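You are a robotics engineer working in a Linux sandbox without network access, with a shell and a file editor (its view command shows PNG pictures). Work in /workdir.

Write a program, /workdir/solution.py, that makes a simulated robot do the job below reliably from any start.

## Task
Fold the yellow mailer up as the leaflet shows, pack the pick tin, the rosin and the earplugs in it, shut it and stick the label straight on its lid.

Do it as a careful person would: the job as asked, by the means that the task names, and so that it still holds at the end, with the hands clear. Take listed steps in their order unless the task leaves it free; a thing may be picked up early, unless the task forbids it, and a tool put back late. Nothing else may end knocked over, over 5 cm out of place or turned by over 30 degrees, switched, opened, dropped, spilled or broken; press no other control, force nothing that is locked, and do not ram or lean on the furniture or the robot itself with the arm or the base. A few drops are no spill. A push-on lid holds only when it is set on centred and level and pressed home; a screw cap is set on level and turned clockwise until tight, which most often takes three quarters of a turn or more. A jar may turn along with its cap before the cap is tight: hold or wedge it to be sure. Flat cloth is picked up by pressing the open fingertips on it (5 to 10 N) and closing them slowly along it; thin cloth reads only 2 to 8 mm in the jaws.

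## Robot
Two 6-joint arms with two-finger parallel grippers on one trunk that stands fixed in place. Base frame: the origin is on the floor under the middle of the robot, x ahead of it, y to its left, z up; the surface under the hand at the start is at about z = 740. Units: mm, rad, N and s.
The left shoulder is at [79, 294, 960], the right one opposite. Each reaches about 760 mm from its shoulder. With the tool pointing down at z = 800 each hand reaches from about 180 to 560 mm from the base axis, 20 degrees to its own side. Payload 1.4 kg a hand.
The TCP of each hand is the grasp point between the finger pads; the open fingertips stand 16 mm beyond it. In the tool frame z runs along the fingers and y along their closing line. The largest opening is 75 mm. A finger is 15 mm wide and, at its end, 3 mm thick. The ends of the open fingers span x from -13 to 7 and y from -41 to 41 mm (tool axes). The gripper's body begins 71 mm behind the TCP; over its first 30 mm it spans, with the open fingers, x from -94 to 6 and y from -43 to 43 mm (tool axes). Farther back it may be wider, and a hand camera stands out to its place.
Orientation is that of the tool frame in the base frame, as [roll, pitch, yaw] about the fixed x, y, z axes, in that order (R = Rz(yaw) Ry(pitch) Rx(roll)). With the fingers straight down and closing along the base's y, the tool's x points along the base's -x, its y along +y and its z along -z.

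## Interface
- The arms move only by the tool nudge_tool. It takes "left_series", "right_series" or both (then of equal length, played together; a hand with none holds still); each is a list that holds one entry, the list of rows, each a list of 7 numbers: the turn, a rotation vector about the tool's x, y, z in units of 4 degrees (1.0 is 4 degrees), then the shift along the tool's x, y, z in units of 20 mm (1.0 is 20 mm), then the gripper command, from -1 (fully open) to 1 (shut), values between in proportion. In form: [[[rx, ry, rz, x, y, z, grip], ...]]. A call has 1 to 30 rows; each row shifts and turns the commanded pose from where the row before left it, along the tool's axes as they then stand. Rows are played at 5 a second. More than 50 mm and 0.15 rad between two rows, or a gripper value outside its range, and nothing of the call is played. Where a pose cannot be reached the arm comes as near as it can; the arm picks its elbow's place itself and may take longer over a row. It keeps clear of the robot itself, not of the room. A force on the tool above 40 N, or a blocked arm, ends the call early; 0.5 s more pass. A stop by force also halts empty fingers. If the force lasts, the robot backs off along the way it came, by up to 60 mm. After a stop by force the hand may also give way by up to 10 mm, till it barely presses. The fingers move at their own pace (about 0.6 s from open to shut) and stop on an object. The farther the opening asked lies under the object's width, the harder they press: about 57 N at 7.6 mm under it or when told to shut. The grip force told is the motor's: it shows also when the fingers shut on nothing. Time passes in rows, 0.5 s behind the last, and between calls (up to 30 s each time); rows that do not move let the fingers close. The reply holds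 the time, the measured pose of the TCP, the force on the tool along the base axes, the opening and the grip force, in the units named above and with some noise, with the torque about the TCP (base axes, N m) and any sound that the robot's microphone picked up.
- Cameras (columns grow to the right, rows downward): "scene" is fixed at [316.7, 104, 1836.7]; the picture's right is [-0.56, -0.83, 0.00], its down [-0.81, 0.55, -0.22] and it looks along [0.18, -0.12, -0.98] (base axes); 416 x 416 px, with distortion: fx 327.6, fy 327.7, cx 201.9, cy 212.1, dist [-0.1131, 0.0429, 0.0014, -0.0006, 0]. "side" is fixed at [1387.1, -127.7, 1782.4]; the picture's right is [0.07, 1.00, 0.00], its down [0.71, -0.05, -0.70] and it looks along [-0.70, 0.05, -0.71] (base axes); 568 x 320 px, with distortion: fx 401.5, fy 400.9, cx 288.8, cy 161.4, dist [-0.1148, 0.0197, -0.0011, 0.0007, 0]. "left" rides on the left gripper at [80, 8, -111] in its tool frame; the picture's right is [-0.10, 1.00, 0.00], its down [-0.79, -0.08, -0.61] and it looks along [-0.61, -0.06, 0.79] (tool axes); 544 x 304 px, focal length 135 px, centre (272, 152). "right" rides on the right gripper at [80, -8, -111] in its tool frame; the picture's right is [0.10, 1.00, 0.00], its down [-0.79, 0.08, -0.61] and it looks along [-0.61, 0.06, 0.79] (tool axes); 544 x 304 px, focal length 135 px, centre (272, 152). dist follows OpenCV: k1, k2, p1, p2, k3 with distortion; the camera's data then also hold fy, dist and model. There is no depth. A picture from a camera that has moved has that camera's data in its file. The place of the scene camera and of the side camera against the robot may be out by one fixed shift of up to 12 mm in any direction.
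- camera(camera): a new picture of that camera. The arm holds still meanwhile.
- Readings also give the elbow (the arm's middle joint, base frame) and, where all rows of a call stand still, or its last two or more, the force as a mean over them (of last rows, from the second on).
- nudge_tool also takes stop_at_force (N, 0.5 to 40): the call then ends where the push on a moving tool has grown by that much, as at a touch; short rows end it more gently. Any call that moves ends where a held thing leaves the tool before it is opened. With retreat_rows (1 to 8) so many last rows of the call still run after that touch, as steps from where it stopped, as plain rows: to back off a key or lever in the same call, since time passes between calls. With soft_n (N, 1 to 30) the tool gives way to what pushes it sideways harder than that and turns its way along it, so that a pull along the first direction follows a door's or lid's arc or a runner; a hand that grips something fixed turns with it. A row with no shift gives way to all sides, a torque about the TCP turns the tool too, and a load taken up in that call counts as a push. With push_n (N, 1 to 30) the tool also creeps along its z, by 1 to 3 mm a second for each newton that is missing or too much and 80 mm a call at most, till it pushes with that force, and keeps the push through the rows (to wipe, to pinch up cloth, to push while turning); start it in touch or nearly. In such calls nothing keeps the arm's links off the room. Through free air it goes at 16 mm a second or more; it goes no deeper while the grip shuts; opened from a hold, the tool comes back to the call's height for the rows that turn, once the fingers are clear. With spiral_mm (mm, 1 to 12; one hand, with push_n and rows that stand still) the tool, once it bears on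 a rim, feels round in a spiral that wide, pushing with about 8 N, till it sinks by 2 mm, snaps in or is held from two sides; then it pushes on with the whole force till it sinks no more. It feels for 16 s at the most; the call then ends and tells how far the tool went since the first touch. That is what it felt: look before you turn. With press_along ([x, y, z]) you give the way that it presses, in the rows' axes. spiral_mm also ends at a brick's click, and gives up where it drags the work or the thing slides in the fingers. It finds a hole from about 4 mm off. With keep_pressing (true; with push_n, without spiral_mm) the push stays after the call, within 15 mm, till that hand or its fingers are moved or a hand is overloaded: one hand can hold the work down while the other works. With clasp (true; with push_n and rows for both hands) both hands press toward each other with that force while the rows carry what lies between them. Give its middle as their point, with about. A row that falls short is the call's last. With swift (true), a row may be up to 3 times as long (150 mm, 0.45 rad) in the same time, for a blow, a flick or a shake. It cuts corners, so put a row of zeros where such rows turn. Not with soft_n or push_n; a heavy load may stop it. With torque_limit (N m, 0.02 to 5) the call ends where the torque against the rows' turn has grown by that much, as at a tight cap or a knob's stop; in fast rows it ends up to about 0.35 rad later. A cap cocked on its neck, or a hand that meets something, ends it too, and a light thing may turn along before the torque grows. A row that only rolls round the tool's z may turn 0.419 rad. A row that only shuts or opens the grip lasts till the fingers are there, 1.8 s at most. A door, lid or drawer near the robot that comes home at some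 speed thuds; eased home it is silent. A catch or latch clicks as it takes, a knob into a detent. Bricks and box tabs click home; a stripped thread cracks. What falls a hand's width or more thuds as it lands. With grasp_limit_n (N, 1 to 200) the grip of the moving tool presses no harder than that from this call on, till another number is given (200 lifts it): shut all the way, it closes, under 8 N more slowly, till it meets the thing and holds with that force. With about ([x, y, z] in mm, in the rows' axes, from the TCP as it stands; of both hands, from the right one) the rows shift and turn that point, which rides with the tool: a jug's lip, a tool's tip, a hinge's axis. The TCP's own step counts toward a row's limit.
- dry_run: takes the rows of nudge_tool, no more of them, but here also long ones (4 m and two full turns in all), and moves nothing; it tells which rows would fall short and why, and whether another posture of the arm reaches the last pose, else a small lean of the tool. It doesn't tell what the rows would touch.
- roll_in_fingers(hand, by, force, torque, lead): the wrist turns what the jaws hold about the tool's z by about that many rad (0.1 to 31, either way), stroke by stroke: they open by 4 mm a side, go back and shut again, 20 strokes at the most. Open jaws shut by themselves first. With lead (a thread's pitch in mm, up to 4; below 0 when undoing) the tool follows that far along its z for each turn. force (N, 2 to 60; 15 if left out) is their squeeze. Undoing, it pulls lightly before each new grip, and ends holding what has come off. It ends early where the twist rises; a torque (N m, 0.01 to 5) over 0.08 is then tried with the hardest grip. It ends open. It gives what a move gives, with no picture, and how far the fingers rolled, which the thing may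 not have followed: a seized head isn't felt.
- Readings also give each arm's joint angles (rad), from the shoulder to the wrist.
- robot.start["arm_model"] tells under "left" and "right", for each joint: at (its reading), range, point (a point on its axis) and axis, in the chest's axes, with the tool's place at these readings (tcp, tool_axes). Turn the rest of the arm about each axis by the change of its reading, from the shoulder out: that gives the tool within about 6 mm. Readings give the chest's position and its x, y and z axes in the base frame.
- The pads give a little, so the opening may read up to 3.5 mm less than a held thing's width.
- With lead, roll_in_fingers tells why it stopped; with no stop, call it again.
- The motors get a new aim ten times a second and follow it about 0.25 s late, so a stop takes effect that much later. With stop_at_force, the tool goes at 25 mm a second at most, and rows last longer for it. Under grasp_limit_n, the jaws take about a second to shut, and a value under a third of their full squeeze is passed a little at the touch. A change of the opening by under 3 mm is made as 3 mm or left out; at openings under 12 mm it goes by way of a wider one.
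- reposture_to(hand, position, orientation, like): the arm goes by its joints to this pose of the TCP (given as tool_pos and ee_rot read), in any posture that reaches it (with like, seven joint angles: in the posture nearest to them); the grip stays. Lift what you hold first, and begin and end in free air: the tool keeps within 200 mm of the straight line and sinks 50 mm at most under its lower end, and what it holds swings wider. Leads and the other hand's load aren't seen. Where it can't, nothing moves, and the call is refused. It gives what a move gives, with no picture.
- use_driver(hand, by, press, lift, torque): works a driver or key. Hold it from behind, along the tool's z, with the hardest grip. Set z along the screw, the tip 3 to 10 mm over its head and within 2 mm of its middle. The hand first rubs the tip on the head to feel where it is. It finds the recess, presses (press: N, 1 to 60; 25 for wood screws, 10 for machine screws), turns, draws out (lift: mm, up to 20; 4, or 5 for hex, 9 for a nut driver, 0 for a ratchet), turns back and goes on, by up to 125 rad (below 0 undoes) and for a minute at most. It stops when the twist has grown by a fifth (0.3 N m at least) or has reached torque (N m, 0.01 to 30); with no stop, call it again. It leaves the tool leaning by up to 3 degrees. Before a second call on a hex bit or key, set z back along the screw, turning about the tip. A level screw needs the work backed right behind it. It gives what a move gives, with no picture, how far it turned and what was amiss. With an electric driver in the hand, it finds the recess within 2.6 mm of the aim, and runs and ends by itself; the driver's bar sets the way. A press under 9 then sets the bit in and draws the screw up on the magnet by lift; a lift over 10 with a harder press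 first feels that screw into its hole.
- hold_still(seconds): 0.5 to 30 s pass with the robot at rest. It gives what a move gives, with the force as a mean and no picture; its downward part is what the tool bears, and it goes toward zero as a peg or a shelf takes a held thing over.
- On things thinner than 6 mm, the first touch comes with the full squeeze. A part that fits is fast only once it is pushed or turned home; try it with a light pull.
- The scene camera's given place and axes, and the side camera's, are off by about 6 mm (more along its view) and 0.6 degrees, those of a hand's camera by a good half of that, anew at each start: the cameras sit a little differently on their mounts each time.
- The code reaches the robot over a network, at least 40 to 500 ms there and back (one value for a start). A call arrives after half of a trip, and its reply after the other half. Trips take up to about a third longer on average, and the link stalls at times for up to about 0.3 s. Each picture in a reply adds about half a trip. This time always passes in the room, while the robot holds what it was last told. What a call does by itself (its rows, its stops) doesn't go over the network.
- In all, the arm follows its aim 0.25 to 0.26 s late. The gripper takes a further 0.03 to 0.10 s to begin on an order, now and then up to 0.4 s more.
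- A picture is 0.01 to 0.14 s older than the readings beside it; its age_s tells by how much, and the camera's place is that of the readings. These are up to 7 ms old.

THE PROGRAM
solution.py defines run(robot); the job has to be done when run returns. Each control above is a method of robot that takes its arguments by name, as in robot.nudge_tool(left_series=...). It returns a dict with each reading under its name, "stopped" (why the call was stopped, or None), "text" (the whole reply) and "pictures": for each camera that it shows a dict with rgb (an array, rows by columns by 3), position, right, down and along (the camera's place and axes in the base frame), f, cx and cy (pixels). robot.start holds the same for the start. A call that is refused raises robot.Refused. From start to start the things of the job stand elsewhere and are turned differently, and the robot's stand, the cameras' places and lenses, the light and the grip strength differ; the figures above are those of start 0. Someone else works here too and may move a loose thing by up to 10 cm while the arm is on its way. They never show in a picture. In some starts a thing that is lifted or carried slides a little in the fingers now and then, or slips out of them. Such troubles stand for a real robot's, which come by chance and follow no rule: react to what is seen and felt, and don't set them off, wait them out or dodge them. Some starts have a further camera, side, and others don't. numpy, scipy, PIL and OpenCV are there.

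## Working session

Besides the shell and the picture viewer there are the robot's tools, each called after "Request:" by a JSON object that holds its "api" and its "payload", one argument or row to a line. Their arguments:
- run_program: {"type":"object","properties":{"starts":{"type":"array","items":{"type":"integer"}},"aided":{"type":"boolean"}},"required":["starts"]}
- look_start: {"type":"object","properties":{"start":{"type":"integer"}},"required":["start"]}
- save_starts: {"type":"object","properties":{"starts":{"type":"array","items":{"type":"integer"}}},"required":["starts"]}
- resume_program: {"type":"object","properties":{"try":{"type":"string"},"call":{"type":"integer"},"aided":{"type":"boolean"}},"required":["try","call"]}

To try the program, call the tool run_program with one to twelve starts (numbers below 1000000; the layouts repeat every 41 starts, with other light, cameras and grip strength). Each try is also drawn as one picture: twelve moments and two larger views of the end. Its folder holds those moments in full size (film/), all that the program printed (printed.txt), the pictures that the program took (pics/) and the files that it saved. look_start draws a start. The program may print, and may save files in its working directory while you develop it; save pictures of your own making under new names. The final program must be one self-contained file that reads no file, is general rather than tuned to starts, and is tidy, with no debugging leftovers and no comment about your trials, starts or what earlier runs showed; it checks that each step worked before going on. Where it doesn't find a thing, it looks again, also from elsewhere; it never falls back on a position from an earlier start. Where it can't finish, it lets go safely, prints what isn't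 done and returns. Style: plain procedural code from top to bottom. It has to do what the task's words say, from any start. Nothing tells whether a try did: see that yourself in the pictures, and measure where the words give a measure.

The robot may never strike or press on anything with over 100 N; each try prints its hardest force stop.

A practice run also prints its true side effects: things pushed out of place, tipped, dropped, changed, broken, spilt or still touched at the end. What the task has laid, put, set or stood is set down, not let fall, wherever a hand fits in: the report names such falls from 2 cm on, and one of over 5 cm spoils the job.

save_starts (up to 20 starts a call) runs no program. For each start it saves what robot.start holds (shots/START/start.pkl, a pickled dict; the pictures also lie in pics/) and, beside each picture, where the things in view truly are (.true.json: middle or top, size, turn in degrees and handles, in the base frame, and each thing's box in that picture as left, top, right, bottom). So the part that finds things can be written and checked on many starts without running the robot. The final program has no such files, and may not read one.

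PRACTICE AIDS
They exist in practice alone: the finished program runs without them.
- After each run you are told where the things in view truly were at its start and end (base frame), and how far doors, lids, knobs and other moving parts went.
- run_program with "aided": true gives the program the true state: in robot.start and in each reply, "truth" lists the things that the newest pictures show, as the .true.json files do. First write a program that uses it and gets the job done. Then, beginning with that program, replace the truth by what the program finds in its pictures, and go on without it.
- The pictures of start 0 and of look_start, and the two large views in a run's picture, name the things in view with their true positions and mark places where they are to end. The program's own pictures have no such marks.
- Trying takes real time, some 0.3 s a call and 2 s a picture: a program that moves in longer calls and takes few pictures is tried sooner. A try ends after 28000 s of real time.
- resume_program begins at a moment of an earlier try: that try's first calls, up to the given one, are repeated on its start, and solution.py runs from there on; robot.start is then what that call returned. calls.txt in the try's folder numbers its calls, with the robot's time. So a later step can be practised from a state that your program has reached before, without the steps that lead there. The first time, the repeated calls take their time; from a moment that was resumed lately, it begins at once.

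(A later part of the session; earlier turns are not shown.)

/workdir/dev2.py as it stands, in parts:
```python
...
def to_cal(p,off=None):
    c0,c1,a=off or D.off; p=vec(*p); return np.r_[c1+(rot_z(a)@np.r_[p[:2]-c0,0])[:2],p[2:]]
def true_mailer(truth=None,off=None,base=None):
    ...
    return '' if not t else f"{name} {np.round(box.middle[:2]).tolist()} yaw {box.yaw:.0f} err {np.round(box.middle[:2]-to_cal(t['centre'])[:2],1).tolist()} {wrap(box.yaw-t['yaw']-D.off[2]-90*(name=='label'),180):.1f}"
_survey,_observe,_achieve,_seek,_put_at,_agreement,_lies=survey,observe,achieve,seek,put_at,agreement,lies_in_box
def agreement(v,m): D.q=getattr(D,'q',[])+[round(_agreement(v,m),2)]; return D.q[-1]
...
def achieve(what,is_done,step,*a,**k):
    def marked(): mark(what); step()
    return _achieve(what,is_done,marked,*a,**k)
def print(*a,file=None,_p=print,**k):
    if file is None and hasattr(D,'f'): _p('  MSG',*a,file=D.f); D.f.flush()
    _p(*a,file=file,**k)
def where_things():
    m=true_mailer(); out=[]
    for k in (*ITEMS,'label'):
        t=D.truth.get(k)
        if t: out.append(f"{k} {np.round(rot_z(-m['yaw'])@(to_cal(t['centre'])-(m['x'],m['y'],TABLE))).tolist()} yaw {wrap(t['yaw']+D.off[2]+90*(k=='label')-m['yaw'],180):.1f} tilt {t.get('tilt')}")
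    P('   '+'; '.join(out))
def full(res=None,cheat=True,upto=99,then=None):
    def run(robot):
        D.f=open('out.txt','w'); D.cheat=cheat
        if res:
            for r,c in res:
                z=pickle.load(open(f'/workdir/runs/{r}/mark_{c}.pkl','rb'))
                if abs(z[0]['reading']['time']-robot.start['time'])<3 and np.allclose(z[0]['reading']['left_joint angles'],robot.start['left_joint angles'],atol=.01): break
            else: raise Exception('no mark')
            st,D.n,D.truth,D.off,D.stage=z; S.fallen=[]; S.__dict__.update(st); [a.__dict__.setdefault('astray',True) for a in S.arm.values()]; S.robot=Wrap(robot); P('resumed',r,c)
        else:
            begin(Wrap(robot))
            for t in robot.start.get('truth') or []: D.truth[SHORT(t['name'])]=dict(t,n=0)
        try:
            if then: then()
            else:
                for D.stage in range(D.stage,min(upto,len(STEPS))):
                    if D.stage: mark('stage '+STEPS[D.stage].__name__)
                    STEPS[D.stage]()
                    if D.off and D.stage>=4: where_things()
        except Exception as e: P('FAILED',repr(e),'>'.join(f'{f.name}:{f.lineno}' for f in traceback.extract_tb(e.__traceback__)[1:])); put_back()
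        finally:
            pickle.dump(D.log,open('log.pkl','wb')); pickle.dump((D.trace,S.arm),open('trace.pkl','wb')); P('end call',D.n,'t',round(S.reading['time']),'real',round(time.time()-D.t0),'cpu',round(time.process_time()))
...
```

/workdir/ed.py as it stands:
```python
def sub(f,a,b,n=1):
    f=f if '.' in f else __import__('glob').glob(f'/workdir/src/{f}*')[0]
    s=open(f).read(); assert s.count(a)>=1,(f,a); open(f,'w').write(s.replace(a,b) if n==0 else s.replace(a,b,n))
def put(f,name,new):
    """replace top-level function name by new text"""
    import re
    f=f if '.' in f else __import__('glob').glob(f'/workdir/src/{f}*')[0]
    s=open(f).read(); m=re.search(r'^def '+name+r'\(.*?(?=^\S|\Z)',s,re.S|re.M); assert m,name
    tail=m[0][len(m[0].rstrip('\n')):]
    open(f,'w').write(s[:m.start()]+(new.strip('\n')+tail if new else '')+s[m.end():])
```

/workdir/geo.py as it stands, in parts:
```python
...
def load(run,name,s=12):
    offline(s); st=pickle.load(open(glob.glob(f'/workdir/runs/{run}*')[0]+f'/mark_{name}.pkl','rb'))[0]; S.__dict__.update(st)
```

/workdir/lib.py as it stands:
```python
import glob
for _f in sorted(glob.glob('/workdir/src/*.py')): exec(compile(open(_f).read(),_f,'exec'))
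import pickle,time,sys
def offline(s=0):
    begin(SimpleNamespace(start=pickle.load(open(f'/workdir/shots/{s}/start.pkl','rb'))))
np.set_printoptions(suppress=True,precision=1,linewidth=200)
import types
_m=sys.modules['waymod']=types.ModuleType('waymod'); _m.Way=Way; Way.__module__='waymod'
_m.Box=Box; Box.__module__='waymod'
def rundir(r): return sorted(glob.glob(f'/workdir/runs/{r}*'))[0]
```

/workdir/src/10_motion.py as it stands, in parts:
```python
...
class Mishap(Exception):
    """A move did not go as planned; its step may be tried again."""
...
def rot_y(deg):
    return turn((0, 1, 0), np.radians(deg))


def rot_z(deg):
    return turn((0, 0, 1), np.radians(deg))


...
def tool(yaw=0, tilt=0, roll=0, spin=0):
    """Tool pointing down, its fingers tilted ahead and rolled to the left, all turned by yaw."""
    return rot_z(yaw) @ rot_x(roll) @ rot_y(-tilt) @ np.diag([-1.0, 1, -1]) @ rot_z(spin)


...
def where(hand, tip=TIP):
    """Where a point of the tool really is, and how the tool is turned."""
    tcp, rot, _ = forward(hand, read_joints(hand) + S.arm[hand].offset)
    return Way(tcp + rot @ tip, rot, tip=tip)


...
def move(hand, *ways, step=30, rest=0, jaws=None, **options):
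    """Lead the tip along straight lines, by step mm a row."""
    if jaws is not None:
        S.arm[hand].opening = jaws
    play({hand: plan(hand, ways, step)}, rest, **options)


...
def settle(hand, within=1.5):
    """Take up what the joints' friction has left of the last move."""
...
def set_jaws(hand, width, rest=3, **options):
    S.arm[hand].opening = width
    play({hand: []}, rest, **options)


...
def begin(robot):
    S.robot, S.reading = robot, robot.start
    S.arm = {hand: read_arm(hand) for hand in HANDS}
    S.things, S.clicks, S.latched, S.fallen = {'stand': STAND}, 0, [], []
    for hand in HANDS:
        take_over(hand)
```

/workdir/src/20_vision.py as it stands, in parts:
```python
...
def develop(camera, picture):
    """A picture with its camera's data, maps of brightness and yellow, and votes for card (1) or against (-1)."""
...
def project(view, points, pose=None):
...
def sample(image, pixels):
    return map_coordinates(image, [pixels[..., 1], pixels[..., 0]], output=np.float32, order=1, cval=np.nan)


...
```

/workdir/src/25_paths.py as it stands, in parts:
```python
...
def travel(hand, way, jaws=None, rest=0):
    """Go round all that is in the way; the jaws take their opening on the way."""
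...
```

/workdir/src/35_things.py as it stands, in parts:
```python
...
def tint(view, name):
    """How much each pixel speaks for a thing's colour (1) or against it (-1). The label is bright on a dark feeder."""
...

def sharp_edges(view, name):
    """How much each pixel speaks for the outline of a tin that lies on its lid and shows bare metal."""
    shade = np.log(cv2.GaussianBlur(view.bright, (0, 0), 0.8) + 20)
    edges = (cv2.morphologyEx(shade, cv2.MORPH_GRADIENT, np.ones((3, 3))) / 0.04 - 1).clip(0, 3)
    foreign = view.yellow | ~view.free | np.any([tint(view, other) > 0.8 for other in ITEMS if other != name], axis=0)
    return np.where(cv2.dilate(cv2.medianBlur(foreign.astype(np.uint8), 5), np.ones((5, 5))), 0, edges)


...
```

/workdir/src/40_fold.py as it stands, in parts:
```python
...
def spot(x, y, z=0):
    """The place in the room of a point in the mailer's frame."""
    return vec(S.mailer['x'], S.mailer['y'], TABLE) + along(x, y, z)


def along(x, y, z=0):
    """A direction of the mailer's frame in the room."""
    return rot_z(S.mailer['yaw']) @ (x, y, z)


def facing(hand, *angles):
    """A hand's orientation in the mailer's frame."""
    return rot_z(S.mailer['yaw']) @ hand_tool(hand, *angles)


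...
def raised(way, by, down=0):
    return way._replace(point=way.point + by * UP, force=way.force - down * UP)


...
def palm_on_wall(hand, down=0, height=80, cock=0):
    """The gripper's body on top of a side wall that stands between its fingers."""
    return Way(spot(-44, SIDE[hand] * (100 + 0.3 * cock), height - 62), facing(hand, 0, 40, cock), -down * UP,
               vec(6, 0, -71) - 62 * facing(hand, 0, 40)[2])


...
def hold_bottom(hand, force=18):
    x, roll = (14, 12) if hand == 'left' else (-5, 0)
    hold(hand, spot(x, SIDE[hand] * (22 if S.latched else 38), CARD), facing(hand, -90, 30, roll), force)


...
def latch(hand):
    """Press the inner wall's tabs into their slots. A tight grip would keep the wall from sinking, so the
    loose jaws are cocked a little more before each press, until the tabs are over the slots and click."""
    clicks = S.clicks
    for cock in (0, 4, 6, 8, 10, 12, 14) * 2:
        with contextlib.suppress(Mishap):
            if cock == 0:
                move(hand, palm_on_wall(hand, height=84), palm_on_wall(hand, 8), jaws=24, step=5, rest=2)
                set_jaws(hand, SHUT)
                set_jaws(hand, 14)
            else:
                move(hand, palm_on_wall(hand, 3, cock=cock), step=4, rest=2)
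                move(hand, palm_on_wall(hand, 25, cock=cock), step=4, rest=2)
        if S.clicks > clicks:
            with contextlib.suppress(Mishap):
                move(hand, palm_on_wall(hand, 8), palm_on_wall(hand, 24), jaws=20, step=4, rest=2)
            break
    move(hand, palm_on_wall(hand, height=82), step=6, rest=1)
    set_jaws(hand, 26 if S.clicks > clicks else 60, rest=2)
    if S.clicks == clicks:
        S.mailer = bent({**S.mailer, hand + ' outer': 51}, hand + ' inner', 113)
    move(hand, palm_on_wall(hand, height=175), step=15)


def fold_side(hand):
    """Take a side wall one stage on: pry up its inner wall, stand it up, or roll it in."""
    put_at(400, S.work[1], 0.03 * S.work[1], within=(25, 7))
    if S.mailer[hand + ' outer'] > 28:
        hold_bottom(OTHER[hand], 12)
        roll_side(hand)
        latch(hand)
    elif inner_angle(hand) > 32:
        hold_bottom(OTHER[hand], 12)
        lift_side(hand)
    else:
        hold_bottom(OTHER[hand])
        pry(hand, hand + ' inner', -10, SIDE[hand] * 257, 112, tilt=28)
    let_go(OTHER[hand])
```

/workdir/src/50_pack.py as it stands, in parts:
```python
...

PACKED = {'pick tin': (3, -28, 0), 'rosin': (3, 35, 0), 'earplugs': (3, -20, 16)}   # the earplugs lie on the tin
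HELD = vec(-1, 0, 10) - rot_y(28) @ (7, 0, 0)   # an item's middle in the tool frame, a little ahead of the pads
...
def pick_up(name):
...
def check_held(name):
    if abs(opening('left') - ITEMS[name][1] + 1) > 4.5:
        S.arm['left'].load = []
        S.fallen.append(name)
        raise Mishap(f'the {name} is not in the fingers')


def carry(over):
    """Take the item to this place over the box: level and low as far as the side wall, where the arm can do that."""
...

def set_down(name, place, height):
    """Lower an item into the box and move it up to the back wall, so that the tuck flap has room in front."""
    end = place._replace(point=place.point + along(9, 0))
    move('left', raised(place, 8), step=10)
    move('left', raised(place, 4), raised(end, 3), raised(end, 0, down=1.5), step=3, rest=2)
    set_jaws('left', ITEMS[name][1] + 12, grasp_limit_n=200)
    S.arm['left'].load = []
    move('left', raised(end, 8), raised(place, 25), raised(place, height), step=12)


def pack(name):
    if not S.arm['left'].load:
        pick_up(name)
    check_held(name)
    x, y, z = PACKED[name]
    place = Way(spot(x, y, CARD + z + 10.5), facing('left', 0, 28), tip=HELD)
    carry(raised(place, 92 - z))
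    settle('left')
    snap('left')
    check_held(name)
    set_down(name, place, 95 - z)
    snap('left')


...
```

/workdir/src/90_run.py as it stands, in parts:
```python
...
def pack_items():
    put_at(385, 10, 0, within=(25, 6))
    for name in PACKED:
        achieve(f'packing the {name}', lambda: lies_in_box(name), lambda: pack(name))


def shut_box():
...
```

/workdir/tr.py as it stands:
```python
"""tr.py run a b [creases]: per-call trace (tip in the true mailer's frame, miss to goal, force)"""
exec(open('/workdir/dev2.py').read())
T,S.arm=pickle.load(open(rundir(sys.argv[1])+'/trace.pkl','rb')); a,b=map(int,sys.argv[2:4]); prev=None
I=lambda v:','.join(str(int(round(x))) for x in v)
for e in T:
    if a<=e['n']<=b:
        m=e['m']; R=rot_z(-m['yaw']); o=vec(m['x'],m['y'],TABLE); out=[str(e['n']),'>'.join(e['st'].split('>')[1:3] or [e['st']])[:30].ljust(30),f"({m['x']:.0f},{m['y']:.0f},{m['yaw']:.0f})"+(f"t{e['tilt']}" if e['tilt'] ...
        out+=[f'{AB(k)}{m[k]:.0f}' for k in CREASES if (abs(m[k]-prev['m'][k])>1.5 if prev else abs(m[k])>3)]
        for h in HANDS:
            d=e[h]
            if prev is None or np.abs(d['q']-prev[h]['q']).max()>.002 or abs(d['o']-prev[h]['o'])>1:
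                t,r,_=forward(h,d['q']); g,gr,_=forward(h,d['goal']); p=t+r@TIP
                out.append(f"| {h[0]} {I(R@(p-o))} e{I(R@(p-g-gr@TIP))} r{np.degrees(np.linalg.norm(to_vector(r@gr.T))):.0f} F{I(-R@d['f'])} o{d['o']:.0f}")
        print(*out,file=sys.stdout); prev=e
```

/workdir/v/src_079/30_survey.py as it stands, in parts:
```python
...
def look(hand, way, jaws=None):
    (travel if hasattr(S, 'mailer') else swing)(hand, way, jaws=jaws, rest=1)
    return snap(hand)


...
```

```bash
cd /workdir && cat > t1.py <<'E'
exec(open('/workdir/dev2.py').read())
import re
for r in sorted(glob.glob('runs/08[79]*')+glob.glob('runs/090*')):
    try: T,arms=pickle.load(open(r+'/trace.pkl','rb'))
    except: continue
    out=open(r+'/out.txt').read()
    for h in HANDS:
        H=h[0].upper()
        seq=[e for e in T if 'latch:' in e['st'] and e['m'] and e[h]['o']>5 and e[OTHER[h]]['o']<3]
        if not seq: continue
        f=lambda m:f"{m[h+' outer']:.0f}/{m[h+' rim']:.0f}/{m[h+' inner']:.0f} f{m['front']:.0f} b{m['back']:.0f} e{m[h+' front ear']:.0f},{m[h+' back ear']:.0f}"
        k=next((i for i,e in enumerate(seq) if e['m'][h+' rim']>80.2),None)
        mx=max(seq[:k],key=lambda e:e['m'][h+' rim'])
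        print(r[5:],H,'n',len(seq),'k',k,'before',f(mx['m']),'| at',f(seq[k]['m']) if k else '-', seq[k]['st'][-9:] if k else '')
E
python t1.py; grep -c click runs/090_start25/calls.txt; sed -n 413,416p runs/090_start25/calls.txt | cut -c1-300
```

```text
087_start1 L n 33 k 29 before 90/80/101 f84 b84 e90,90 | at 90/86/94 f88 b85 e90,90 latch:402
087_start1 R n 12 k 7 before 90/69/108 f88 b88 e90,90 | at 90/86/94 f89 b89 e90,90 latch:398
087_start11 L n 14 k None before 90/80/101 f84 b83 e90,90 | at - 
087_start11 R n 10 k 5 before 90/68/112 f88 b88 e90,90 | at 90/93/88 f89 b89 e90,90 latch:398
087_start14 L n 50 k 46 before 90/80/101 f83 b83 e90,90 | at 90/82/97 f88 b84 e90,90 latch:402
087_start14 R n 14 k 9 before 90/69/109 f88 b88 e90,90 | at 90/82/99 f88 b88 e90,90 latch:398
087_start19 L n 57 k 50 before 90/78/102 f83 b83 e90,90 | at 90/81/99 f88 b85 e90,90 latch:393
087_start19 R n 20 k 16 before 90/80/101 f88 b88 e90,90 | at 90/83/97 f89 b89 e90,90 latch:402
087_start26 L n 22 k 16 before 90/76/103 f85 b83 e90,90 | at 90/81/99 f86 b84 e90,90 latch:394
087_start26 R n 16 k 12 before 90/80/100 f88 b88 e90,90 | at 90/83/97 f89 b88 e90,90 latch:402
087_start3 L n 206 k 37 before 90/79/101 f83 b83 e90,90 | at 90/88/92 f88 b86 e90,90 latch:394
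087_start30 L n 28 k 23 before 90/78/103 f83 b83 e90,90 | at 90/83/98 f88 b84 e90,90 latch:398
087_start30 R n 12 k 7 before 90/69/110 f88 b88 e90,90 | at 90/82/99 f88 b89 e90,90 latch:398
087_start38 L n 23 k 17 before 90/80/99 f88 b84 e90,90 | at 90/84/97 f88 b85 e90,90 latch:394
087_start38 R n 12 k 7 before 90/69/110 f88 b88 e90,90 | at 90/94/86 f89 b89 e90,90 latch:398
087_start4 L n 50 k 46 before 90/80/100 f84 b83 e90,90 | at 90/87/94 f88 b84 e90,90 latch:402
087_start4 R n 26 k 21 before 89/73/95 f88 b88 e90,90 | at 90/90/90 f89 b89 e90,90 latch:398
087_start5 L n 26 k 22 before 90/80/100 f85 b83 e90,90 | at 90/86/94 f88 b85 e90,90 latch:402
087_start5 R n 12 k 7 before 90/69/110 f88 b88 e90,90 | at 90/84/96 f88 b89 e90,90 latch:398
087_start8 L n 37 k 33 before 90/80/100 f84 b84 e90,90 | at 90/84/95 f87 b85 e90,90 latch:402
087_start8 R n 27 k 23 before 90/80/100 f88 b88 e90,90 | at 90/85/95 f89 b89 e90,90 latch:402
089_start13 L n 29 k 24 before 90/80/100 f88 b84 e90,90 | at 90/82/98 f88 b84 e90,90 latch:398
089_start13 R n 10 k 5 before 90/69/110 f88 b88 e90,90 | at 90/91/89 f89 b89 e90,90 latch:398
089_start15 L n 14 k 10 before 90/80/101 f83 b83 e90,90 | at 90/82/97 f88 b84 e90,90 latch:401
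089_start15 R n 14 k 9 before 90/70/108 f88 b88 e90,90 | at 90/80/100 f89 b88 e90,90 latch:398
089_start16 L n 12 k 7 before 90/77/103 f85 b83 e90,90 | at 90/81/99 f85 b83 e90,90 latch:398
089_start16 R n 15 k 10 before 90/69/108 f88 b88 e90,90 | at 90/84/97 f88 b88 e90,90 latch:398
089_start18 L n 23 k 17 before 90/80/99 f86 b83 e90,90 | at 90/81/99 f88 b84 e90,90 latch:394
089_start18 R n 29 k 24 before 90/71/109 f88 b88 e90,90 | at 90/84/97 f88 b88 e90,90 latch:398
089_start19 L n 23 k 16 before 90/75/105 f84 b83 e90,90 | at 90/80/99 f84 b83 e90,90 latch:393
089_start19 R n 12 k 7 before 90/69/110 f88 b88 e90,90 | at 90/90/90 f89 b89 e90,90 latch:398
089_start3 L n 19 k 15 before 90/80/100 f84 b83 e90,90 | at 90/84/96 f88 b84 e90,90 latch:401
089_start3 R n 9 k 4 before 90/63/113 f88 b88 e90,90 | at 90/86/94 f89 b89 e90,90 latch:398
089_start30 L n 24 k 18 before 90/79/100 f83 b83 e90,90 | at 90/82/99 f86 b84 e90,90 latch:394
089_start30 R n 13 k 8 before 90/69/108 f88 b88 e90,90 | at 90/81/99 f88 b88 e90,90 latch:398
089_start38 L n 28 k 24 before 90/80/100 f84 b83 e90,90 | at 90/86/94 f88 b84 e90,90 latch:401
089_start38 R n 14 k 10 before 90/80/100 f89 b89 e90,90 | at 90/81/98 f89 b89 e90,90 latch:401
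089_start4 L n 36 k 32 before 90/80/101 f84 b83 e90,90 | at 90/82/97 f88 b84 e90,90 latch:401
089_start4 R n 10 k 5 before 90/57/123 f88 b88 e90,90 | at 90/80/99 f89 b89 e90,90 latch:398
089_start6 L n 16 k 12 before 90/80/100 f85 b83 e90,90 | at 90/83/97 f88 b84 e90,90 latch:401
089_start6 R n 14 k 9 before 90/69/108 f88 b88 e90,90 | at 90/83/97 f88 b88 e90,90 latch:398
089_start8 L n 16 k None before 90/79/101 f83 b83 e90,90 | at - 
089_start8 R n 20 k 16 before 90/80/101 f85 b83 e90,90 | at 90/84/95 f87 b87 e90,90 latch:401
089_start9 L n 28 k 24 before 90/80/100 f83 b83 e90,90 | at 90/87/93 f87 b86 e90,90 latch:401
089_start9 R n 13 k 8 before 90/69/108 f88 b88 e90,90 | at 90/83/97 f89 b89 e90,90 latch:398
090_start20 L n 57 k 50 before 90/79/101 f83 b83 e90,90 | at 90/83/96 f88 b85 e90,90 latch:393
090_start20 R n 14 k 9 before 90/69/111 f88 b88 e90,90 | at 90/81/99 f88 b88 e90,90 latch:398
090_start21 L n 27 k 22 before 90/76/104 f84 b83 e90,90 | at 90/82/99 f88 b83 e90,90 latch:398
090_start21 R n 10 k 5 before 90/61/118 f88 b88 e90,90 | at 90/89/91 f89 b89 e90,90 latch:398
090_start23 L n 16 k 12 before 90/80/100 f85 b83 e90,90 | at 90/81/98 f88 b84 e90,90 latch:401
090_start23 R n 14 k 9 before 90/69/108 f88 b88 e90,90 | at 90/85/95 f89 b89 e90,90 latch:398
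090_start24 L n 57 k 51 before 90/80/100 f87 b85 e90,90 | at 90/85/96 f87 b85 e90,90 latch:394
090_start24 R n 21 k 16 before 90/80/100 f88 b88 e90,90 | at 90/81/99 f89 b88 e90,90 latch:401
090_start25 L n 34 k None before 90/79/101 f83 b83 e90,90 | at - 
090_start27 L n 23 k 16 before 90/79/101 f84 b83 e90,90 | at 90/82/97 f88 b84 e90,90 latch:393
090_start27 R n 11 k 6 before 90/69/110 f88 b88 e90,90 | at 90/86/94 f89 b89 e90,90 latch:398
090_start28 L n 16 k 12 before 90/80/101 f84 b83 e90,90 | at 90/81/98 f88 b84 e90,90 latch:401
090_start28 R n 22 k 15 before 90/76/104 f88 b88 e90,90 | at 90/81/98 f88 b88 e90,90 latch:393
090_start31 L n 23 k 16 before 90/79/101 f84 b83 e90,90 | at 90/81/99 f88 b84 e90,90 latch:393
090_start31 R n 10 k 5 before 90/62/117 f88 b88 e90,90 | at 90/94/86 f89 b89 e90,90 latch:398
090_start32 L n 23 k 16 before 90/78/103 f84 b83 e90,90 | at 90/81/98 f88 b84 e90,90 latch:393
090_start32 R n 14 k 9 before 90/69/109 f88 b88 e90,90 | at 90/86/94 f88 b88 e90,90 latch:398
090_start34 L n 30 k 26 before 90/80/100 f83 b83 e90,90 | at 90/84/96 f88 b84 e90,90 latch:401
090_start34 R n 28 k 23 before 90/73/108 f88 b88 e90,90 | at 90/85/96 f89 b89 e90,90 latch:398
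090_start35 L n 50 k 46 before 90/80/100 f84 b84 e90,90 | at 90/83/96 f88 b84 e90,90 latch:401
090_start35 R n 12 k 7 before 90/70/109 f88 b88 e90,90 | at 90/82/99 f89 b89 e90,90 latch:398
090_start37 L n 29 k 24 before 90/79/101 f84 b83 e90,90 | at 90/81/99 f85 b84 e90,90 latch:398
090_start37 R n 12 k 7 before 90/69/110 f88 b88 e90,90 | at 90/85/96 f88 b88 e90,90 latch:398
0
413 818.6 s nudge_tool
414 819.7 s nudge_tool
415 821.8 s nudge_tool
416 824.0 s nudge_tool
```

```bash
cd /workdir && cat > t1.py <<'E'
exec(open('/workdir/dev2.py').read())
import re
for r in sorted(glob.glob('runs/089*')+glob.glob('runs/090*')):
    try: T,arms=pickle.load(open(r+'/trace.pkl','rb'))
    except: continue
    for h in HANDS[:1]:
        seq=[e for e in T if 'latch:' in e['st'] and e['m'] and e[h]['o']>5 and e[OTHER[h]]['o']<3]
        c={'393':' | a','394':' S','395':' o','397':' ','398':'>','401':' CLICK ','402':' CLICK '}
        s=''
        for e in seq:
            k=e['st'][-3:]
            if k in c: s+=c[k]+f"{e['m'][h+' rim']:.0f}"
        print(r[5:],s)
E
python t1.py
```

```text
089_start13  | a39 | a41 S55 o55 56>59 60>64 64>67 66>65 66>66 67>68 | a71 S68 o67 69>69 69>78 80>82 CLICK 84
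089_start15  | a36 | a41 S57 o60 62>69 67>73 75>80 CLICK 82
089_start16  | a37 | a39 S57 o58 66>76 77>81 CLICK 85
089_start18  | a35 | a41 S57 o59 59>67 64>69 66>73 74>74 74>74 75>75 | a80 S81 o81 CLICK 89
089_start19  | a37 | a40 S56 o55 56>63 62>66 67>71 71>72 73>73 75>75 | a80 S86 o87 CLICK 88
089_start3  | a36 S57 o57 57>66 65>71 70>76 78>78 78>78 80>80 CLICK 84
089_start30  | a37 | a38 S57 o58 62>69 68>69 68 68>72 72>73 74>74 75>75 | a79 S82 o82 CLICK 90
089_start38  | a34 | a39 S56 o56 56>63 63>70 70>70 71>72 71>71 71>71 | a74 S69 o70 69>69 68 69>80 CLICK 86
089_start4  | a39 | a41 S54 o52 53>56 57 58>63 63>67 68>70 70>70 71>72 | a68 S70 o69 69>69 69>69 69>74 76>77 78>78 79>80 CLICK 82
089_start6  | a41 | a42 S56 o56 57>64 63>71 70>76 79>80 CLICK 83
089_start8  | a38 | a42 S56 o55 57>65 65>71 73>79 75 74 CLICK 74
089_start9  | a38 | a40 S55 o54 56>59 61>65 66>67 67>66 67>68 68>61>61 | a65 S68 o68 68>72 74>80 CLICK 87
090_start20  | a38 S55 o48 52>54 56 56>58 59>62 63>64 64>65 65>66 | a69 S69 o71 69>69 68>69 69>72 74>77 78>78 79>79 | a71 S69 o70 69>69 68>69 70>76 78>77 78>78 79>78 | a83 S88 o87 CLICK 88
090_start21  | a38 | a40 S55 o54 55>59 60>64 62>66 67>68 68>68 69>70 | a71 S69 o68 67>76 74>82 CLICK 84
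090_start23  | a40 | a40 S56 o54 55>63 63>69 67>76 78>80 CLICK 81
090_start24  | a39 | a40 S56 o55 57>62 62>65 66>67 67>67 67>67 69>69 | a65 S69 o70 68>69 69>69 69>72 73>74 76>76 77>77 | a61 S64 o68 69>69 68>69 70>76 75>76 78>78 78>78 | a80 S85 o85 CLICK 89
090_start25  | a36 | a41 S55 o55 57>59 60>64 63>64 58 58 60>61 61>62 | a70 S69 o70 69>69 69>72 74>77 77>76 77>77 79>79
090_start27  | a38 | a41 S56 o56 57>63 65>70 71>76 78>78 78>78 79>79 | a82 S88 o87 CLICK 88
090_start28  | a32 | a39 S57 o59 58>67 66>69 68>75 76>80 CLICK 81
090_start31  | a35 | a40 S57 o58 58>64 64>69 67>72 74>76 78>78 79>79 | a81 S84 o84 CLICK 89
090_start32  | a32 | a39 S57 o59 56>65 63>69 66>73 74>76 76>76 77>78 | a81 S88 o87 CLICK 89
090_start34  | a34 | a37 S54 o49 52 53>55 57>60 61>63 64>64 64>64 65>66 | a71 S69 o70 69>69 69>75 76>80 CLICK 84
090_start35  | a39 | a40 S56 o55 56>59 61>65 65>69 69>61>61 62>67 68>69 | a61 | a61 59>70 71>78 76>76 73>72 70 70>70 69 69>69 | a59 S61 o63 64>71 71>79 80>80 CLICK 83
090_start37  | a39 | a40 S56 o54 56>62 63>68 67>72 73>71 71>72 67 65 | a70 S69 o69 68>70 69>78 79>81 CLICK 85
```

```bash
cd /workdir && cat > t1.py <<'E'
exec(open('/workdir/mont.py').read())
def foreign(view, name):
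    mask = view.yellow | ~view.free | np.any([tint(view, other) > 0.8 for other in ITEMS if other != name], axis=0)
    return cv2.dilate(cv2.medianBlur(mask.astype(np.uint8), 5), np.ones((5, 5))) > 0
def share(view,name):
    x, y = np.meshgrid(np.arange(-54, 55, 3), np.arange(-90, 91, 3))
    length,width,height=ITEMS[name]
    points = spot(0,0,CARD+PACKED[name][2]+height) + np.dstack([x, y, 0*x]) @ rot_z(S.mailer['yaw']).T
    return 9*np.sum(sample(~foreign(view, name), project(view, points)) > 0.5)/length/width
for r in sorted(glob.glob('runs/089*')+glob.glob('runs/090*')):
    try: L=pickle.load(open(r+'/log.pkl','rb'))
    except: continue
    out={k:([],[]) for k in ITEMS}
    for e in L:
        if e['cam'] in HANDS and e['off'] and e['mailer'].get('right outer',0)>80 and e['mailer']['left wing']<30 and e['mailer']['right wing']<30 and e['by'] in('<listcomp>','observe'):
            S.reading=e['reading']; S.arm=e['arm']; S.mailer=true_mailer(e['truth'],e['off'],e['mailer'])
            v=develop(e['cam'],e['pic'])
            for k in ITEMS:
                if k not in e['truth']: continue
                p=rot_z(-S.mailer['yaw'])@(to_cal(e['truth'][k]['centre'],e['off'])-spot(0,0)); t=abs(p[0])<40 and abs(p[1])<80 and p[2]<50
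                out[k][int(t)].append(round(float(share(v,k)),2))
    print(r[5:],*[f"{k[:3]} no {max(a+[0])} yes {b[:2]}" for k,(a,b) in out.items()])
E
python t1.py; python tr.py 090_start31 548 562 | cut -c1-200; grep -n "held thing\|thud" runs/090_start31/out.txt
```

```text
089_start13 ros no 0.0 yes [0.62, 0.8] ear no 0.0 yes [0.77, 0.77] pic no 0.0 yes [0.62, 0.51]
089_start15 ros no 0.0 yes [0.42, 0.85] ear no 0.0 yes [0.75, 0.72] pic no 0.0 yes [0.62, 0.42]
089_start16 ros no 0.0 yes [0.55, 0.75] ear no 0.0 yes [0.82, 0.75] pic no 0.0 yes [0.59, 0.46]
089_start18 ros no 0.0 yes [0.51, 0.81] ear no 0.0 yes [0.8, 0.69] pic no 0.0 yes [0.62, 0.42]
089_start19 ros no 0.0 yes [0.5, 0.82] ear no 0.0 yes [0.76, 0.77] pic no 0.0 yes [0.62, 0.44]
089_start3 ros no 0.0 yes [0.58, 0.92] ear no 0.0 yes [0.88, 0.82] pic no 0.0 yes [0.62, 0.44]
089_start30 ros no 0.0 yes [0.58, 0.81] ear no 0.0 yes [0.89, 0.71] pic no 0.0 yes [0.68, 0.43]
089_start38 ros no 0.0 yes [0.62, 0.76] ear no 0.0 yes [0.85, 0.74] pic no 0.0 yes [0.61, 0.38]
089_start4 ros no 0.0 yes [0.55, 0.82] ear no 0.0 yes [0.69, 0.73] pic no 0.0 yes [0.58, 0.44]
089_start6 ros no 0.0 yes [0.54, 0.81] ear no 0.0 yes [0.77, 0.79] pic no 0.0 yes [0.61, 0.5]
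089_start8 ros no 0.0 yes [0.66, 0.91] ear no 0.0 yes [0.83, 0.78] pic no 0.0 yes [0.55, 0.57]
089_start9 ros no 0.0 yes [0.61, 0.79] ear no 0.0 yes [0.8, 0.79] pic no 0.0 yes [0.55, 0.43]
090_start20 ros no 0.0 yes [0.39, 0.79] ear no 0.0 yes [0.77, 0.77] pic no 0.0 yes [0.62, 0.42]
090_start21 ros no 0.0 yes [0.44, 0.83] ear no 0.0 yes [0.92, 0.75] pic no 0.0 yes [0.64, 0.57]
090_start23 ros no 0.0 yes [0.56, 0.8] ear no 0.0 yes [0.81, 0.74] pic no 0.0 yes [0.62, 0.46]
090_start24 ros no 0.0 yes [0.66, 0.74] ear no 0.0 yes [0.77, 0.73] pic no 0.0 yes [0.59, 0.34]
090_start25 ros no 0 yes [] ear no 0 yes [] pic no 0 yes []
090_start27 ros no 0.0 yes [0.45, 0.87] ear no 0.0 yes [0.82, 0.75] pic no 0.0 yes [0.63, 0.44]
090_start28 ros no 0.0 yes [0.41, 0.79] ear no 0.0 yes [0.68, 0.79] pic no 0.0 yes [0.61, 0.56]
090_start31 ros no 0.0 yes [0.78, 0.99] ear no 0.0 yes [0.19, 0.71] pic no 0.0 yes [0.55, 0.53]
090_start32 ros no 0.0 yes [0.54, 0.8] ear no 0.0 yes [0.81, 0.75] pic no 0.0 yes [0.62, 0.46]
090_start34 ros no 0.0 yes [0.42, 0.86] ear no 0.0 yes [0.83, 0.73] pic no 0.0 yes [0.66, 0.42]
090_start35 ros no 0.0 yes [0.6, 0.81] ear no 0.0 yes [0.84, 0.76] pic no 0.0 yes [0.62, 0.42]
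090_start37 ros no 0.0 yes [0.41, 0.76] ear no 0.0 yes [0.69, 0.74] pic no 0.0 yes [0.6, 0.42]
548 pack:126>pick_up:76            (394,-6,3) front89 back89 LFE90 LBE90 LW-13 LO90 LR88 LI92 RFE90 RBE90 RO90 RR94 RI86 | l -59,373,61 e-1,0,-1 r0 F0,0,1 o75 | r -5,-212,159 e1,0,-1 r0 F1,0,0 o75
550 pack:126>pick_up:83            (394,-6,3) | l -62,373,5 e-3,-1,-2 r1 F0,0,-1 o75
551 pack:126>pick_up:84            (394,-6,3) | l -58,375,7 e1,1,1 r0 F0,0,1 o75
552 pack:126>pick_up:84            (394,-6,3) | l -60,375,6 e0,0,-1 r0 F0,1,-1 o75
553 pack:126>pick_up:85            (394,-6,3) | l -60,374,6 e-1,0,-1 r0 F0,0,-1 o57 | r -5,-212,159 e2,0,-1 r0 F1,0,0 o75
554 pack:126>pick_up:88            (394,-6,3) | l -58,375,37 e1,0,1 r0 F-1,-1,2 o57
555 pack:130>carry:109             (394,-6,3) | l 2,-25,101 e1,2,-1 r0 F1,0,0 o42
556 pack:130>carry:109             (394,-6,3) | l 2,-26,101 e0,1,-1 r0 F0,-2,0 o27 | r -5,-212,159 e1,0,-1 r0 F2,0,-1 o75
558 withdraw:72                    (394,-6,3) | l 2,-26,101 e0,0,0 r0 F1,-1,0 o41
559 withdraw:74                    (394,-6,3) | l -19,-25,149 e0,1,-2 r0 F0,0,2 o41
560 withdraw:72                    (394,-6,3)
561 attempt:79><lambda             (394,-6,3) | l 14,217,163 e0,1,3 r0 F-1,1,-1 o75
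562 attempt:79><lambda             (394,-6,3) | l 13,217,161 e-1,1,1 r0 F-2,0,-1 o75
```

```bash
cd /workdir && cat > e.py <<'E'
from ed import *
put('35','sharp_edges','''
def foreign(view, name):
    """The pixels that show card, an arm or another item than this."""
    mask = view.yellow | ~view.free | np.any([tint(view, other) > 0.8 for other in ITEMS if other != name], axis=0)
    return cv2.dilate(cv2.medianBlur(mask.astype(np.uint8), 5), np.ones((5, 5))) > 0


def sharp_edges(view, name):
    """How much each pixel speaks for the outline of a tin that lies on its lid and shows bare metal."""
    shade = np.log(cv2.GaussianBlur(view.bright, (0, 0), 0.8) + 20)
    edges = (cv2.morphologyEx(shade, cv2.MORPH_GRADIENT, np.ones((3, 3))) / 0.04 - 1).clip(0, 3)
    return np.where(foreign(view, name), 0, edges)
''')
put('50','set_down','''
def place_of(name):
    x, y, z = PACKED[name]
    return Way(spot(x, y, CARD + z + 10.5), facing('left', 0, 28), tip=HELD)


def set_down(name, place):
    """Lower an item into the box and move it up to the back wall, so that the tuck flap has room in front."""
    end = place._replace(point=place.point + along(9, 0))
    move('left', raised(place, 8), step=10)
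    move('left', raised(place, 4), raised(end, 3), raised(end, 0, down=1.5), step=3, rest=2)
    check_held(name)
    set_jaws('left', ITEMS[name][1] + 12, grasp_limit_n=200)
    S.arm['left'].load = []
    S.fallen.discard(name)
    move('left', raised(end, 8), raised(place, 25), raised(place, 95 - PACKED[name][2]), step=12)
''')
put('50','pack','''
def pack(name):
    if not S.arm['left'].load:
        pick_up(name)
    check_held(name)
    carry(raised(place_of(name), 92 - PACKED[name][2]))
    settle('left')
    check_held(name)
    set_down(name, place_of(name))
''')
put('50','lies_in_box','''
def seen_in_box(view, name):
    """The points of a 3 mm grid between the walls at which the view shows the item, whichever side is up."""
    grid = np.array(list(itertools.product(range(-54, 55, 3), range(-90, 91, 3))))
    pixels = project(view, np.array([spot(x, y, CARD + PACKED[name][2] + ITEMS[name][2]) for x, y in grid]))
    return grid[sample(foreign(view, name), pixels) < 0.5]


def lies_in_box(name):
    area = max(9 * len(seen_in_box(view, name)) for view in S.views)
    return not S.arm['left'].load and area > ITEMS[name][0] * ITEMS[name][1] / 4


def put_right(name):
    """Take an item that has slipped into the box again, and set it down in its place."""
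    points = seen_in_box(look('left', Way(spot(-12, -40, 95), facing('left', -90, 10)), OPEN), name)
    if len(points) < 100:
        raise Mishap(f'the {name} is not to be seen from above')
    (x, y), width = points.mean(axis=0), ITEMS[name][1]
    spread = np.cov(points.T)
    yaw = np.degrees(np.arctan2(2 * spread[0, 1], spread[0, 0] - spread[1, 1])) / 2
    below = list(PACKED)[:list(PACKED).index(name)]
    z = 16 * any(abs(y - PACKED[other][1]) < (ITEMS[other][1] + width) / 2 for other in below)
    grip = Way(spot(max(x, 2), np.clip(y, -52, 52), CARD + z + 10.5), facing('left', np.clip(yaw, -20, 20), 28), tip=HELD)
    travel('left', raised(grip, 92 - z), width + 18, rest=1)
    move('left', raised(grip, 30), step=12, rest=1)
    settle('left')
    move('left', grip, step=6, rest=1)
    set_jaws('left', SHUT, rest=6, grasp_limit_n=14)
    check_held(name)
    place = place_of(name)._replace(tip=HELD + rot_y(28) @ (max(2 - x, 0), 0, 0))
    clear = max(z, 16 * bool(below)) + 6
    move('left', raised(grip, clear - z), raised(place, clear - PACKED[name][2]), step=5, rest=1)
    set_down(name, place)
''')
sub('50',"S.fallen.append(name)","S.fallen.add(name)")
sub('10',"{'stand': STAND}, 0, [], []","{'stand': STAND}, 0, [], set()")
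sub('90',"""lambda: pack(name))
""","""lambda: pack(name))
        achieve(f'putting the {name} right', lambda: name not in S.fallen, lambda: put_right(name), tries=2, needed=False)
""")
sub('40',"for cock in (0, 4, 6, 8, 10, 12, 14) * 2:","for cock in (0, 4, 6, 8, 10) * 4 + (0,):")
sub('40',"""    if S.mailer[hand + ' outer'] > 28:
""","""    if S.mailer[hand + ' outer'] > 72:
        hold_bottom(OTHER[hand], 12)
        straddle(hand)
        latch(hand)
    elif S.mailer[hand + ' outer'] > 28:
""")
put('40','drag','''
def straddle(hand):
    """Come down over a standing side wall with the jaws open."""
    travel(hand, palm_on_wall(hand, height=170), 40)
    move(hand, palm_on_wall(hand, height=90), step=12, rest=1)


def drag(hand, target):
    """Move the open box by a finished side wall."""
    straddle(hand)
    set_jaws(hand, SHUT)
    S.mailer.update(zip(('x', 'y', 'yaw'), target))
    move(hand, palm_on_wall(hand, height=91), step=8, rest=1)
    settle(hand, 3)
    set_jaws(hand, 40)
    move(hand, palm_on_wall(hand, height=170), step=15)
''')
sub('dev2.py',"S.fallen=[]; S.__dict__.update(st);","S.__dict__.update(st); S.fallen=set(getattr(S,'fallen',()));")
E
python e.py; python - <<'E'
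exec(open('/workdir/lib.py').read())
r=tool(0,28); print(r@(rot_y(28)@(7,0,0)))
E
cat > solution.py <<'E'
exec(open('/workdir/dev2.py').read())
def then():
    achieve('putting the tin right', lambda: 'pick tin' not in S.fallen, lambda: put_right('pick tin'), tries=2, needed=False)
    where_things()
run=full(res=[('090_start31',567)],cheat=False,then=then)
E
```

```text
[-7.  0. -0.]
```

Request:
{"api": "resume_program", "payload": {
  "try": "090_start31",
  "call": 567,
  "aided": true
}}

```text
start 31: the program ran to its end; ended at 1226 s after 31 calls; force stops 0; side effects: none; picture: runs/091_start31/film.png
truly, at the start (base frame, mm): yellow mailer middle [329.0, -120.0, 741.0], turned -82.0 degrees; pick tin middle [275.0, 208.0, 748.0], turned -70.0 degrees; yellow mailer inside top [333.0, -119.0, 743.0], turned -82.0 degrees; rosin middle [511.0, 293.0, 748.0], turned 64.0 degrees; earplugs middle [383.0, 241.0, 748.0], turned -108.0 degrees; label middle [386.0, -479.0, 815.0], turned -55.0 degrees; yellow mailer left inner wall middle [297.0, 98.0, 741.0], turned to 0.0 degrees (shut 90.0, open 0.0); yellow mailer left wall top middle [302.0, 59.0, 741.0], turned to 0.0 degrees (shut 90.0, open 0.0); yellow mailer left outer wall middle [308.0, 19.0, 741.0], turned to -0.0 degrees (shut 90.0, open 0.0); yellow mailer left back ear middle [404.0, 19.0, 741.0], turned to 0.0 degrees (shut 90.0, open 0.0); yellow mailer front wall middle [234.0, -134.0, 741.0], turned to 0.0 degrees (shut 90.0, open 0.0); yellow mailer right front ear middle [254.0, -259.0, 741.0], turned to -0.0 degrees (shut 90.0, open 0.0); yellow mailer right outer wall middle [349.0, -259.0, 741.0], turned to -0.0 degrees (shut 90.0, open 0.0); yellow mailer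 left front ear middle [217.0, -9.0, 741.0], turned to -0.0 degrees (shut 90.0, open 0.0); yellow mailer right wall top middle [355.0, -299.0, 741.0], turned to 0.0 degrees (shut 90.0, open 0.0); yellow mailer back wall middle [424.0, -106.0, 741.0], turned to -0.0 degrees (shut 90.0, open 0.0)
truly, at the end (base frame, mm): yellow mailer middle [327.0, -12.0, 741.0], turned -119.0 degrees; pick tin middle [334.0, -11.0, 751.0], turned -23.0 degrees; yellow mailer inside top [331.0, -14.0, 743.0], turned -119.0 degrees; rosin middle [554.0, 350.0, 748.0], turned 65.0 degrees; earplugs middle [456.0, 351.0, 748.0], turned -107.0 degrees; label middle [386.0, -479.0, 815.0], turned -55.0 degrees; yellow mailer right lid wing middle [323.0, -146.0, 873.0], turned to 0.0 degrees (shut 90.0, open 0.0); yellow mailer lid middle [380.0, -41.0, 873.0], turned to -1.3 degrees (shut 90.0, open 0.0); yellow mailer tuck flap middle [382.0, -42.0, 964.0], turned to -0.2 degrees (shut 90.0, open 0.0); yellow mailer right wall top middle [279.0, -100.0, 815.0], turned to 93.2 degrees (shut 90.0, open 0.0); yellow mailer right back ear middle [308.0, -115.0, 777.0], turned to 89.5 degrees (shut 90.0, open 0.0); yellow mailer left lid wing middle [443.0, 61.0, 873.0], turned to -13.0 degrees (shut 90.0, open 0.0); yellow mailer left wall top middle [375.0, 76.0, 816.0], turned to 87.3 degrees (shut 90.0, open 0.0); yellow mailer right outer wall middle [278.0, -103.0, 779.0], turned to 89.6 degrees (shut 90.0, open 0.0); yellow mailer left front ear middle [346.0, 92.0, 777.0], turned to 89.5 degrees (shut 90.0, open 0.0); yellow mailer right inner wall middle [281.0, -97.0, 779.0], turned to 86.2 degrees (shut 90.0, open 0.0)
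truly, parts that move: yellow mailer left inner wall turns from 90 (shut) to 0 (open) degrees: 0 at the start, 0 to 133.2 on the way, 92.1 at the end; yellow mailer left wall top turns from 90 (shut) to 0 (open) degrees: 0 at the start, -2.7 to 88.7 on the way, 87.3 at the end; yellow mailer left outer wall turns from 90 (shut) to 0 (open) degrees: -0 at the start, -0 to 90.9 on the way, 89.6 at the end; yellow mailer left back ear turns from 90 (shut) to 0 (open) degrees: 0 at the start, -11.1 to 145.2 on the way, 89.5 at the end; yellow mailer front wall turns from 90 (shut) to 0 (open) degrees: 0 at the start, 0 to 141 on the way, 89.3 at the end; yellow mailer right front ear turns from 90 (shut) to 0 (open) degrees: -0 at the start, -24.1 to 146.9 on the way, 89.5 at the end; yellow mailer right outer wall turns from 90 (shut) to 0 (open) degrees: -0 at the start, -4.8 to 90.4 on the way, 89.6 at the end; yellow mailer left front ear turns from 90 (shut) to 0 (open) degrees: -0 at the start, -1.2 to 143.9 on the way, 89.5 at the end
putting the tin right: the pick tin is not in the fingers
putting the tin right: the pick tin is not in the fingers
```

```bash
cd /workdir && cat runs/091_start31/out.txt | cut -c1-220; python tr.py 091_start31 567 600 | cut -c1-200; python mont.py 091_start31 0:
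```

```text
resumed 090_start31 567
== 567 t1152 r1243 putting the tin right
  MSG putting the tin right: the pick tin is not in the fingers
  ! 575 attempt:82>withdraw:72  ["left hand out of reach, approached as far as the arm can: row 1 (row 1: the arm can't take that pose from this posture; short by 0.0 mm and 0.07 rad)"]
   T (388,17,-3.4) front89 back89 LFE90 LBE90 LW-13 LO90 LR88 LI92 RFE90 RBE90 RO90 RR94 RI86  | 0.8 x+4
== 582 t1186 r1281 putting the tin right
  MSG putting the tin right: the pick tin is not in the fingers
  ! 591 attempt:82>withdraw:72  ["left hand out of reach, approached as far as the arm can: row 1 (row 1: the arm can't take that pose from this posture; short by 0.0 mm and 0.07 rad)"]
   T (315,-10,-28.4) front89 back89 LFE90 LBE90 LW-13 LO90 LR87 LI92 RFE90 RBE90 RO90 RR93 RI86  | 0.8 x+4
   rosin [23.0, 427.0, 8.0] yaw -86.0 tilt 0; earplugs [-63.0, 380.0, 8.0] yaw -78.0 tilt 0; pick tin [6.0, 4.0, 11.0] yaw 6.0 tilt 0; label [278.0, -380.0, 75.0] yaw 64.0 tilt 0
end call 598 t 1225 real 1332 cpu 8
568 put_right:155>look:20          (394,-6,3) front89 back89 LFE90 LBE90 LW-13 LO90 LR88 LI92 RFE90 RBE90 RO90 RR94 RI86 | l -8,-40,94 e0,0,-1 r0 F2,-3,0 o75 | r -4,-214,160 e0,0,0 r0 F-1,0,0 o75
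570 put_right:164>travel:123       (394,-6,3)t1 | l -1,-11,100 e-2,0,-2 r0 F0,1,-1 o75 | r -4,-215,160 e0,-1,0 r0 F-1,0,0 o75
571 put_right:165                  (395,-5,3)t2z2 | l -2,-12,39 e-2,1,-1 r1 F0,0,-2 o75
572 put_right:166                  (400,-3,-0) | l -3,-14,40 e1,0,0 r0 F1,-1,-1 o75
573 put_right:167                  (402,-3,-0) | l -5,-15,23 e2,-1,13 r0 F3,-1,-8 o75 | r -1,-218,161 e1,-1,1 r0 F-1,-1,0 o75
574 put_right:168                  (402,-4,-0) | l 5,-19,23 e11,-6,14 r3 F2,-2,-7 o0
575 withdraw:72                    (402,-4,-0) | l 6,-20,26 e2,-1,3 r0 F0,0,0 o14
576 withdraw:72                    (402,-4,-0)
577 attempt:79><lambda             (388,17,-3) | l -15,203,133 e-14,11,-27 r1 F2,0,0 o74
578 attempt:79><lambda             (388,17,-3) | l 0,196,159 e1,3,-1 r0 F2,0,1 o74
579 attempt:79><lambda             (388,17,-3) | l 0,196,159 e1,3,-1 r0 F2,-1,1 o74 | r 23,-236,159 e-1,1,-1 r0 F-2,0,-1 o75
583 put_right:155>look:20          (388,17,-3) | l -8,-39,95 e0,0,0 r0 F2,-3,-1 o74
585 put_right:164>travel:123       (391,16,-1)t1z2 | l -1,-20,100 e-1,2,-1 r0 F3,-1,0 o74
586 put_right:165                  (392,16,-1)t3z3 | l -2,-22,38 e-1,0,-2 r0 F0,1,-1 o74
587 put_right:166                  (393,16,-1)t3z3 | l -3,-23,38 e-1,-1,-1 r0 F-1,1,0 o74
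588 put_right:166                  (394,16,-2)t2z2 | l -2,-22,38 e0,1,-1 r0 F1,1,0 o74 | r 12,-236,158 e-2,1,-2 r0 F-1,-1,0 o75
589 put_right:167                  (400,18,-4) | l -4,-27,23 e3,-2,14 r1 F3,-1,-7 o74
590 put_right:168                  (400,17,-4) | l 4,-28,22 e11,-4,13 r3 F2,-1,-7 o0
591 withdraw:72                    (400,17,-4) | l 5,-29,25 e2,-1,3 r0 F0,0,0 o14
592 withdraw:72                    (400,17,-4)
593 attempt:79><lambda             (315,-10,-28) | l -65,251,135 e-18,1,-25 r0 F-2,0,-1 o75 | r 172,-146,158 e0,0,-1 r0 F0,-1,0 o75
594 attempt:79><lambda             (315,-10,-28) | l -52,251,160 e-6,1,0 r0 F2,1,0 o75
595 attempt:79><lambda             (315,-10,-28) | l -52,252,160 e-5,1,0 r1 F2,0,0 o75 | r 156,-129,158 e-1,-1,-2 r0 F2,2,0 o75
```

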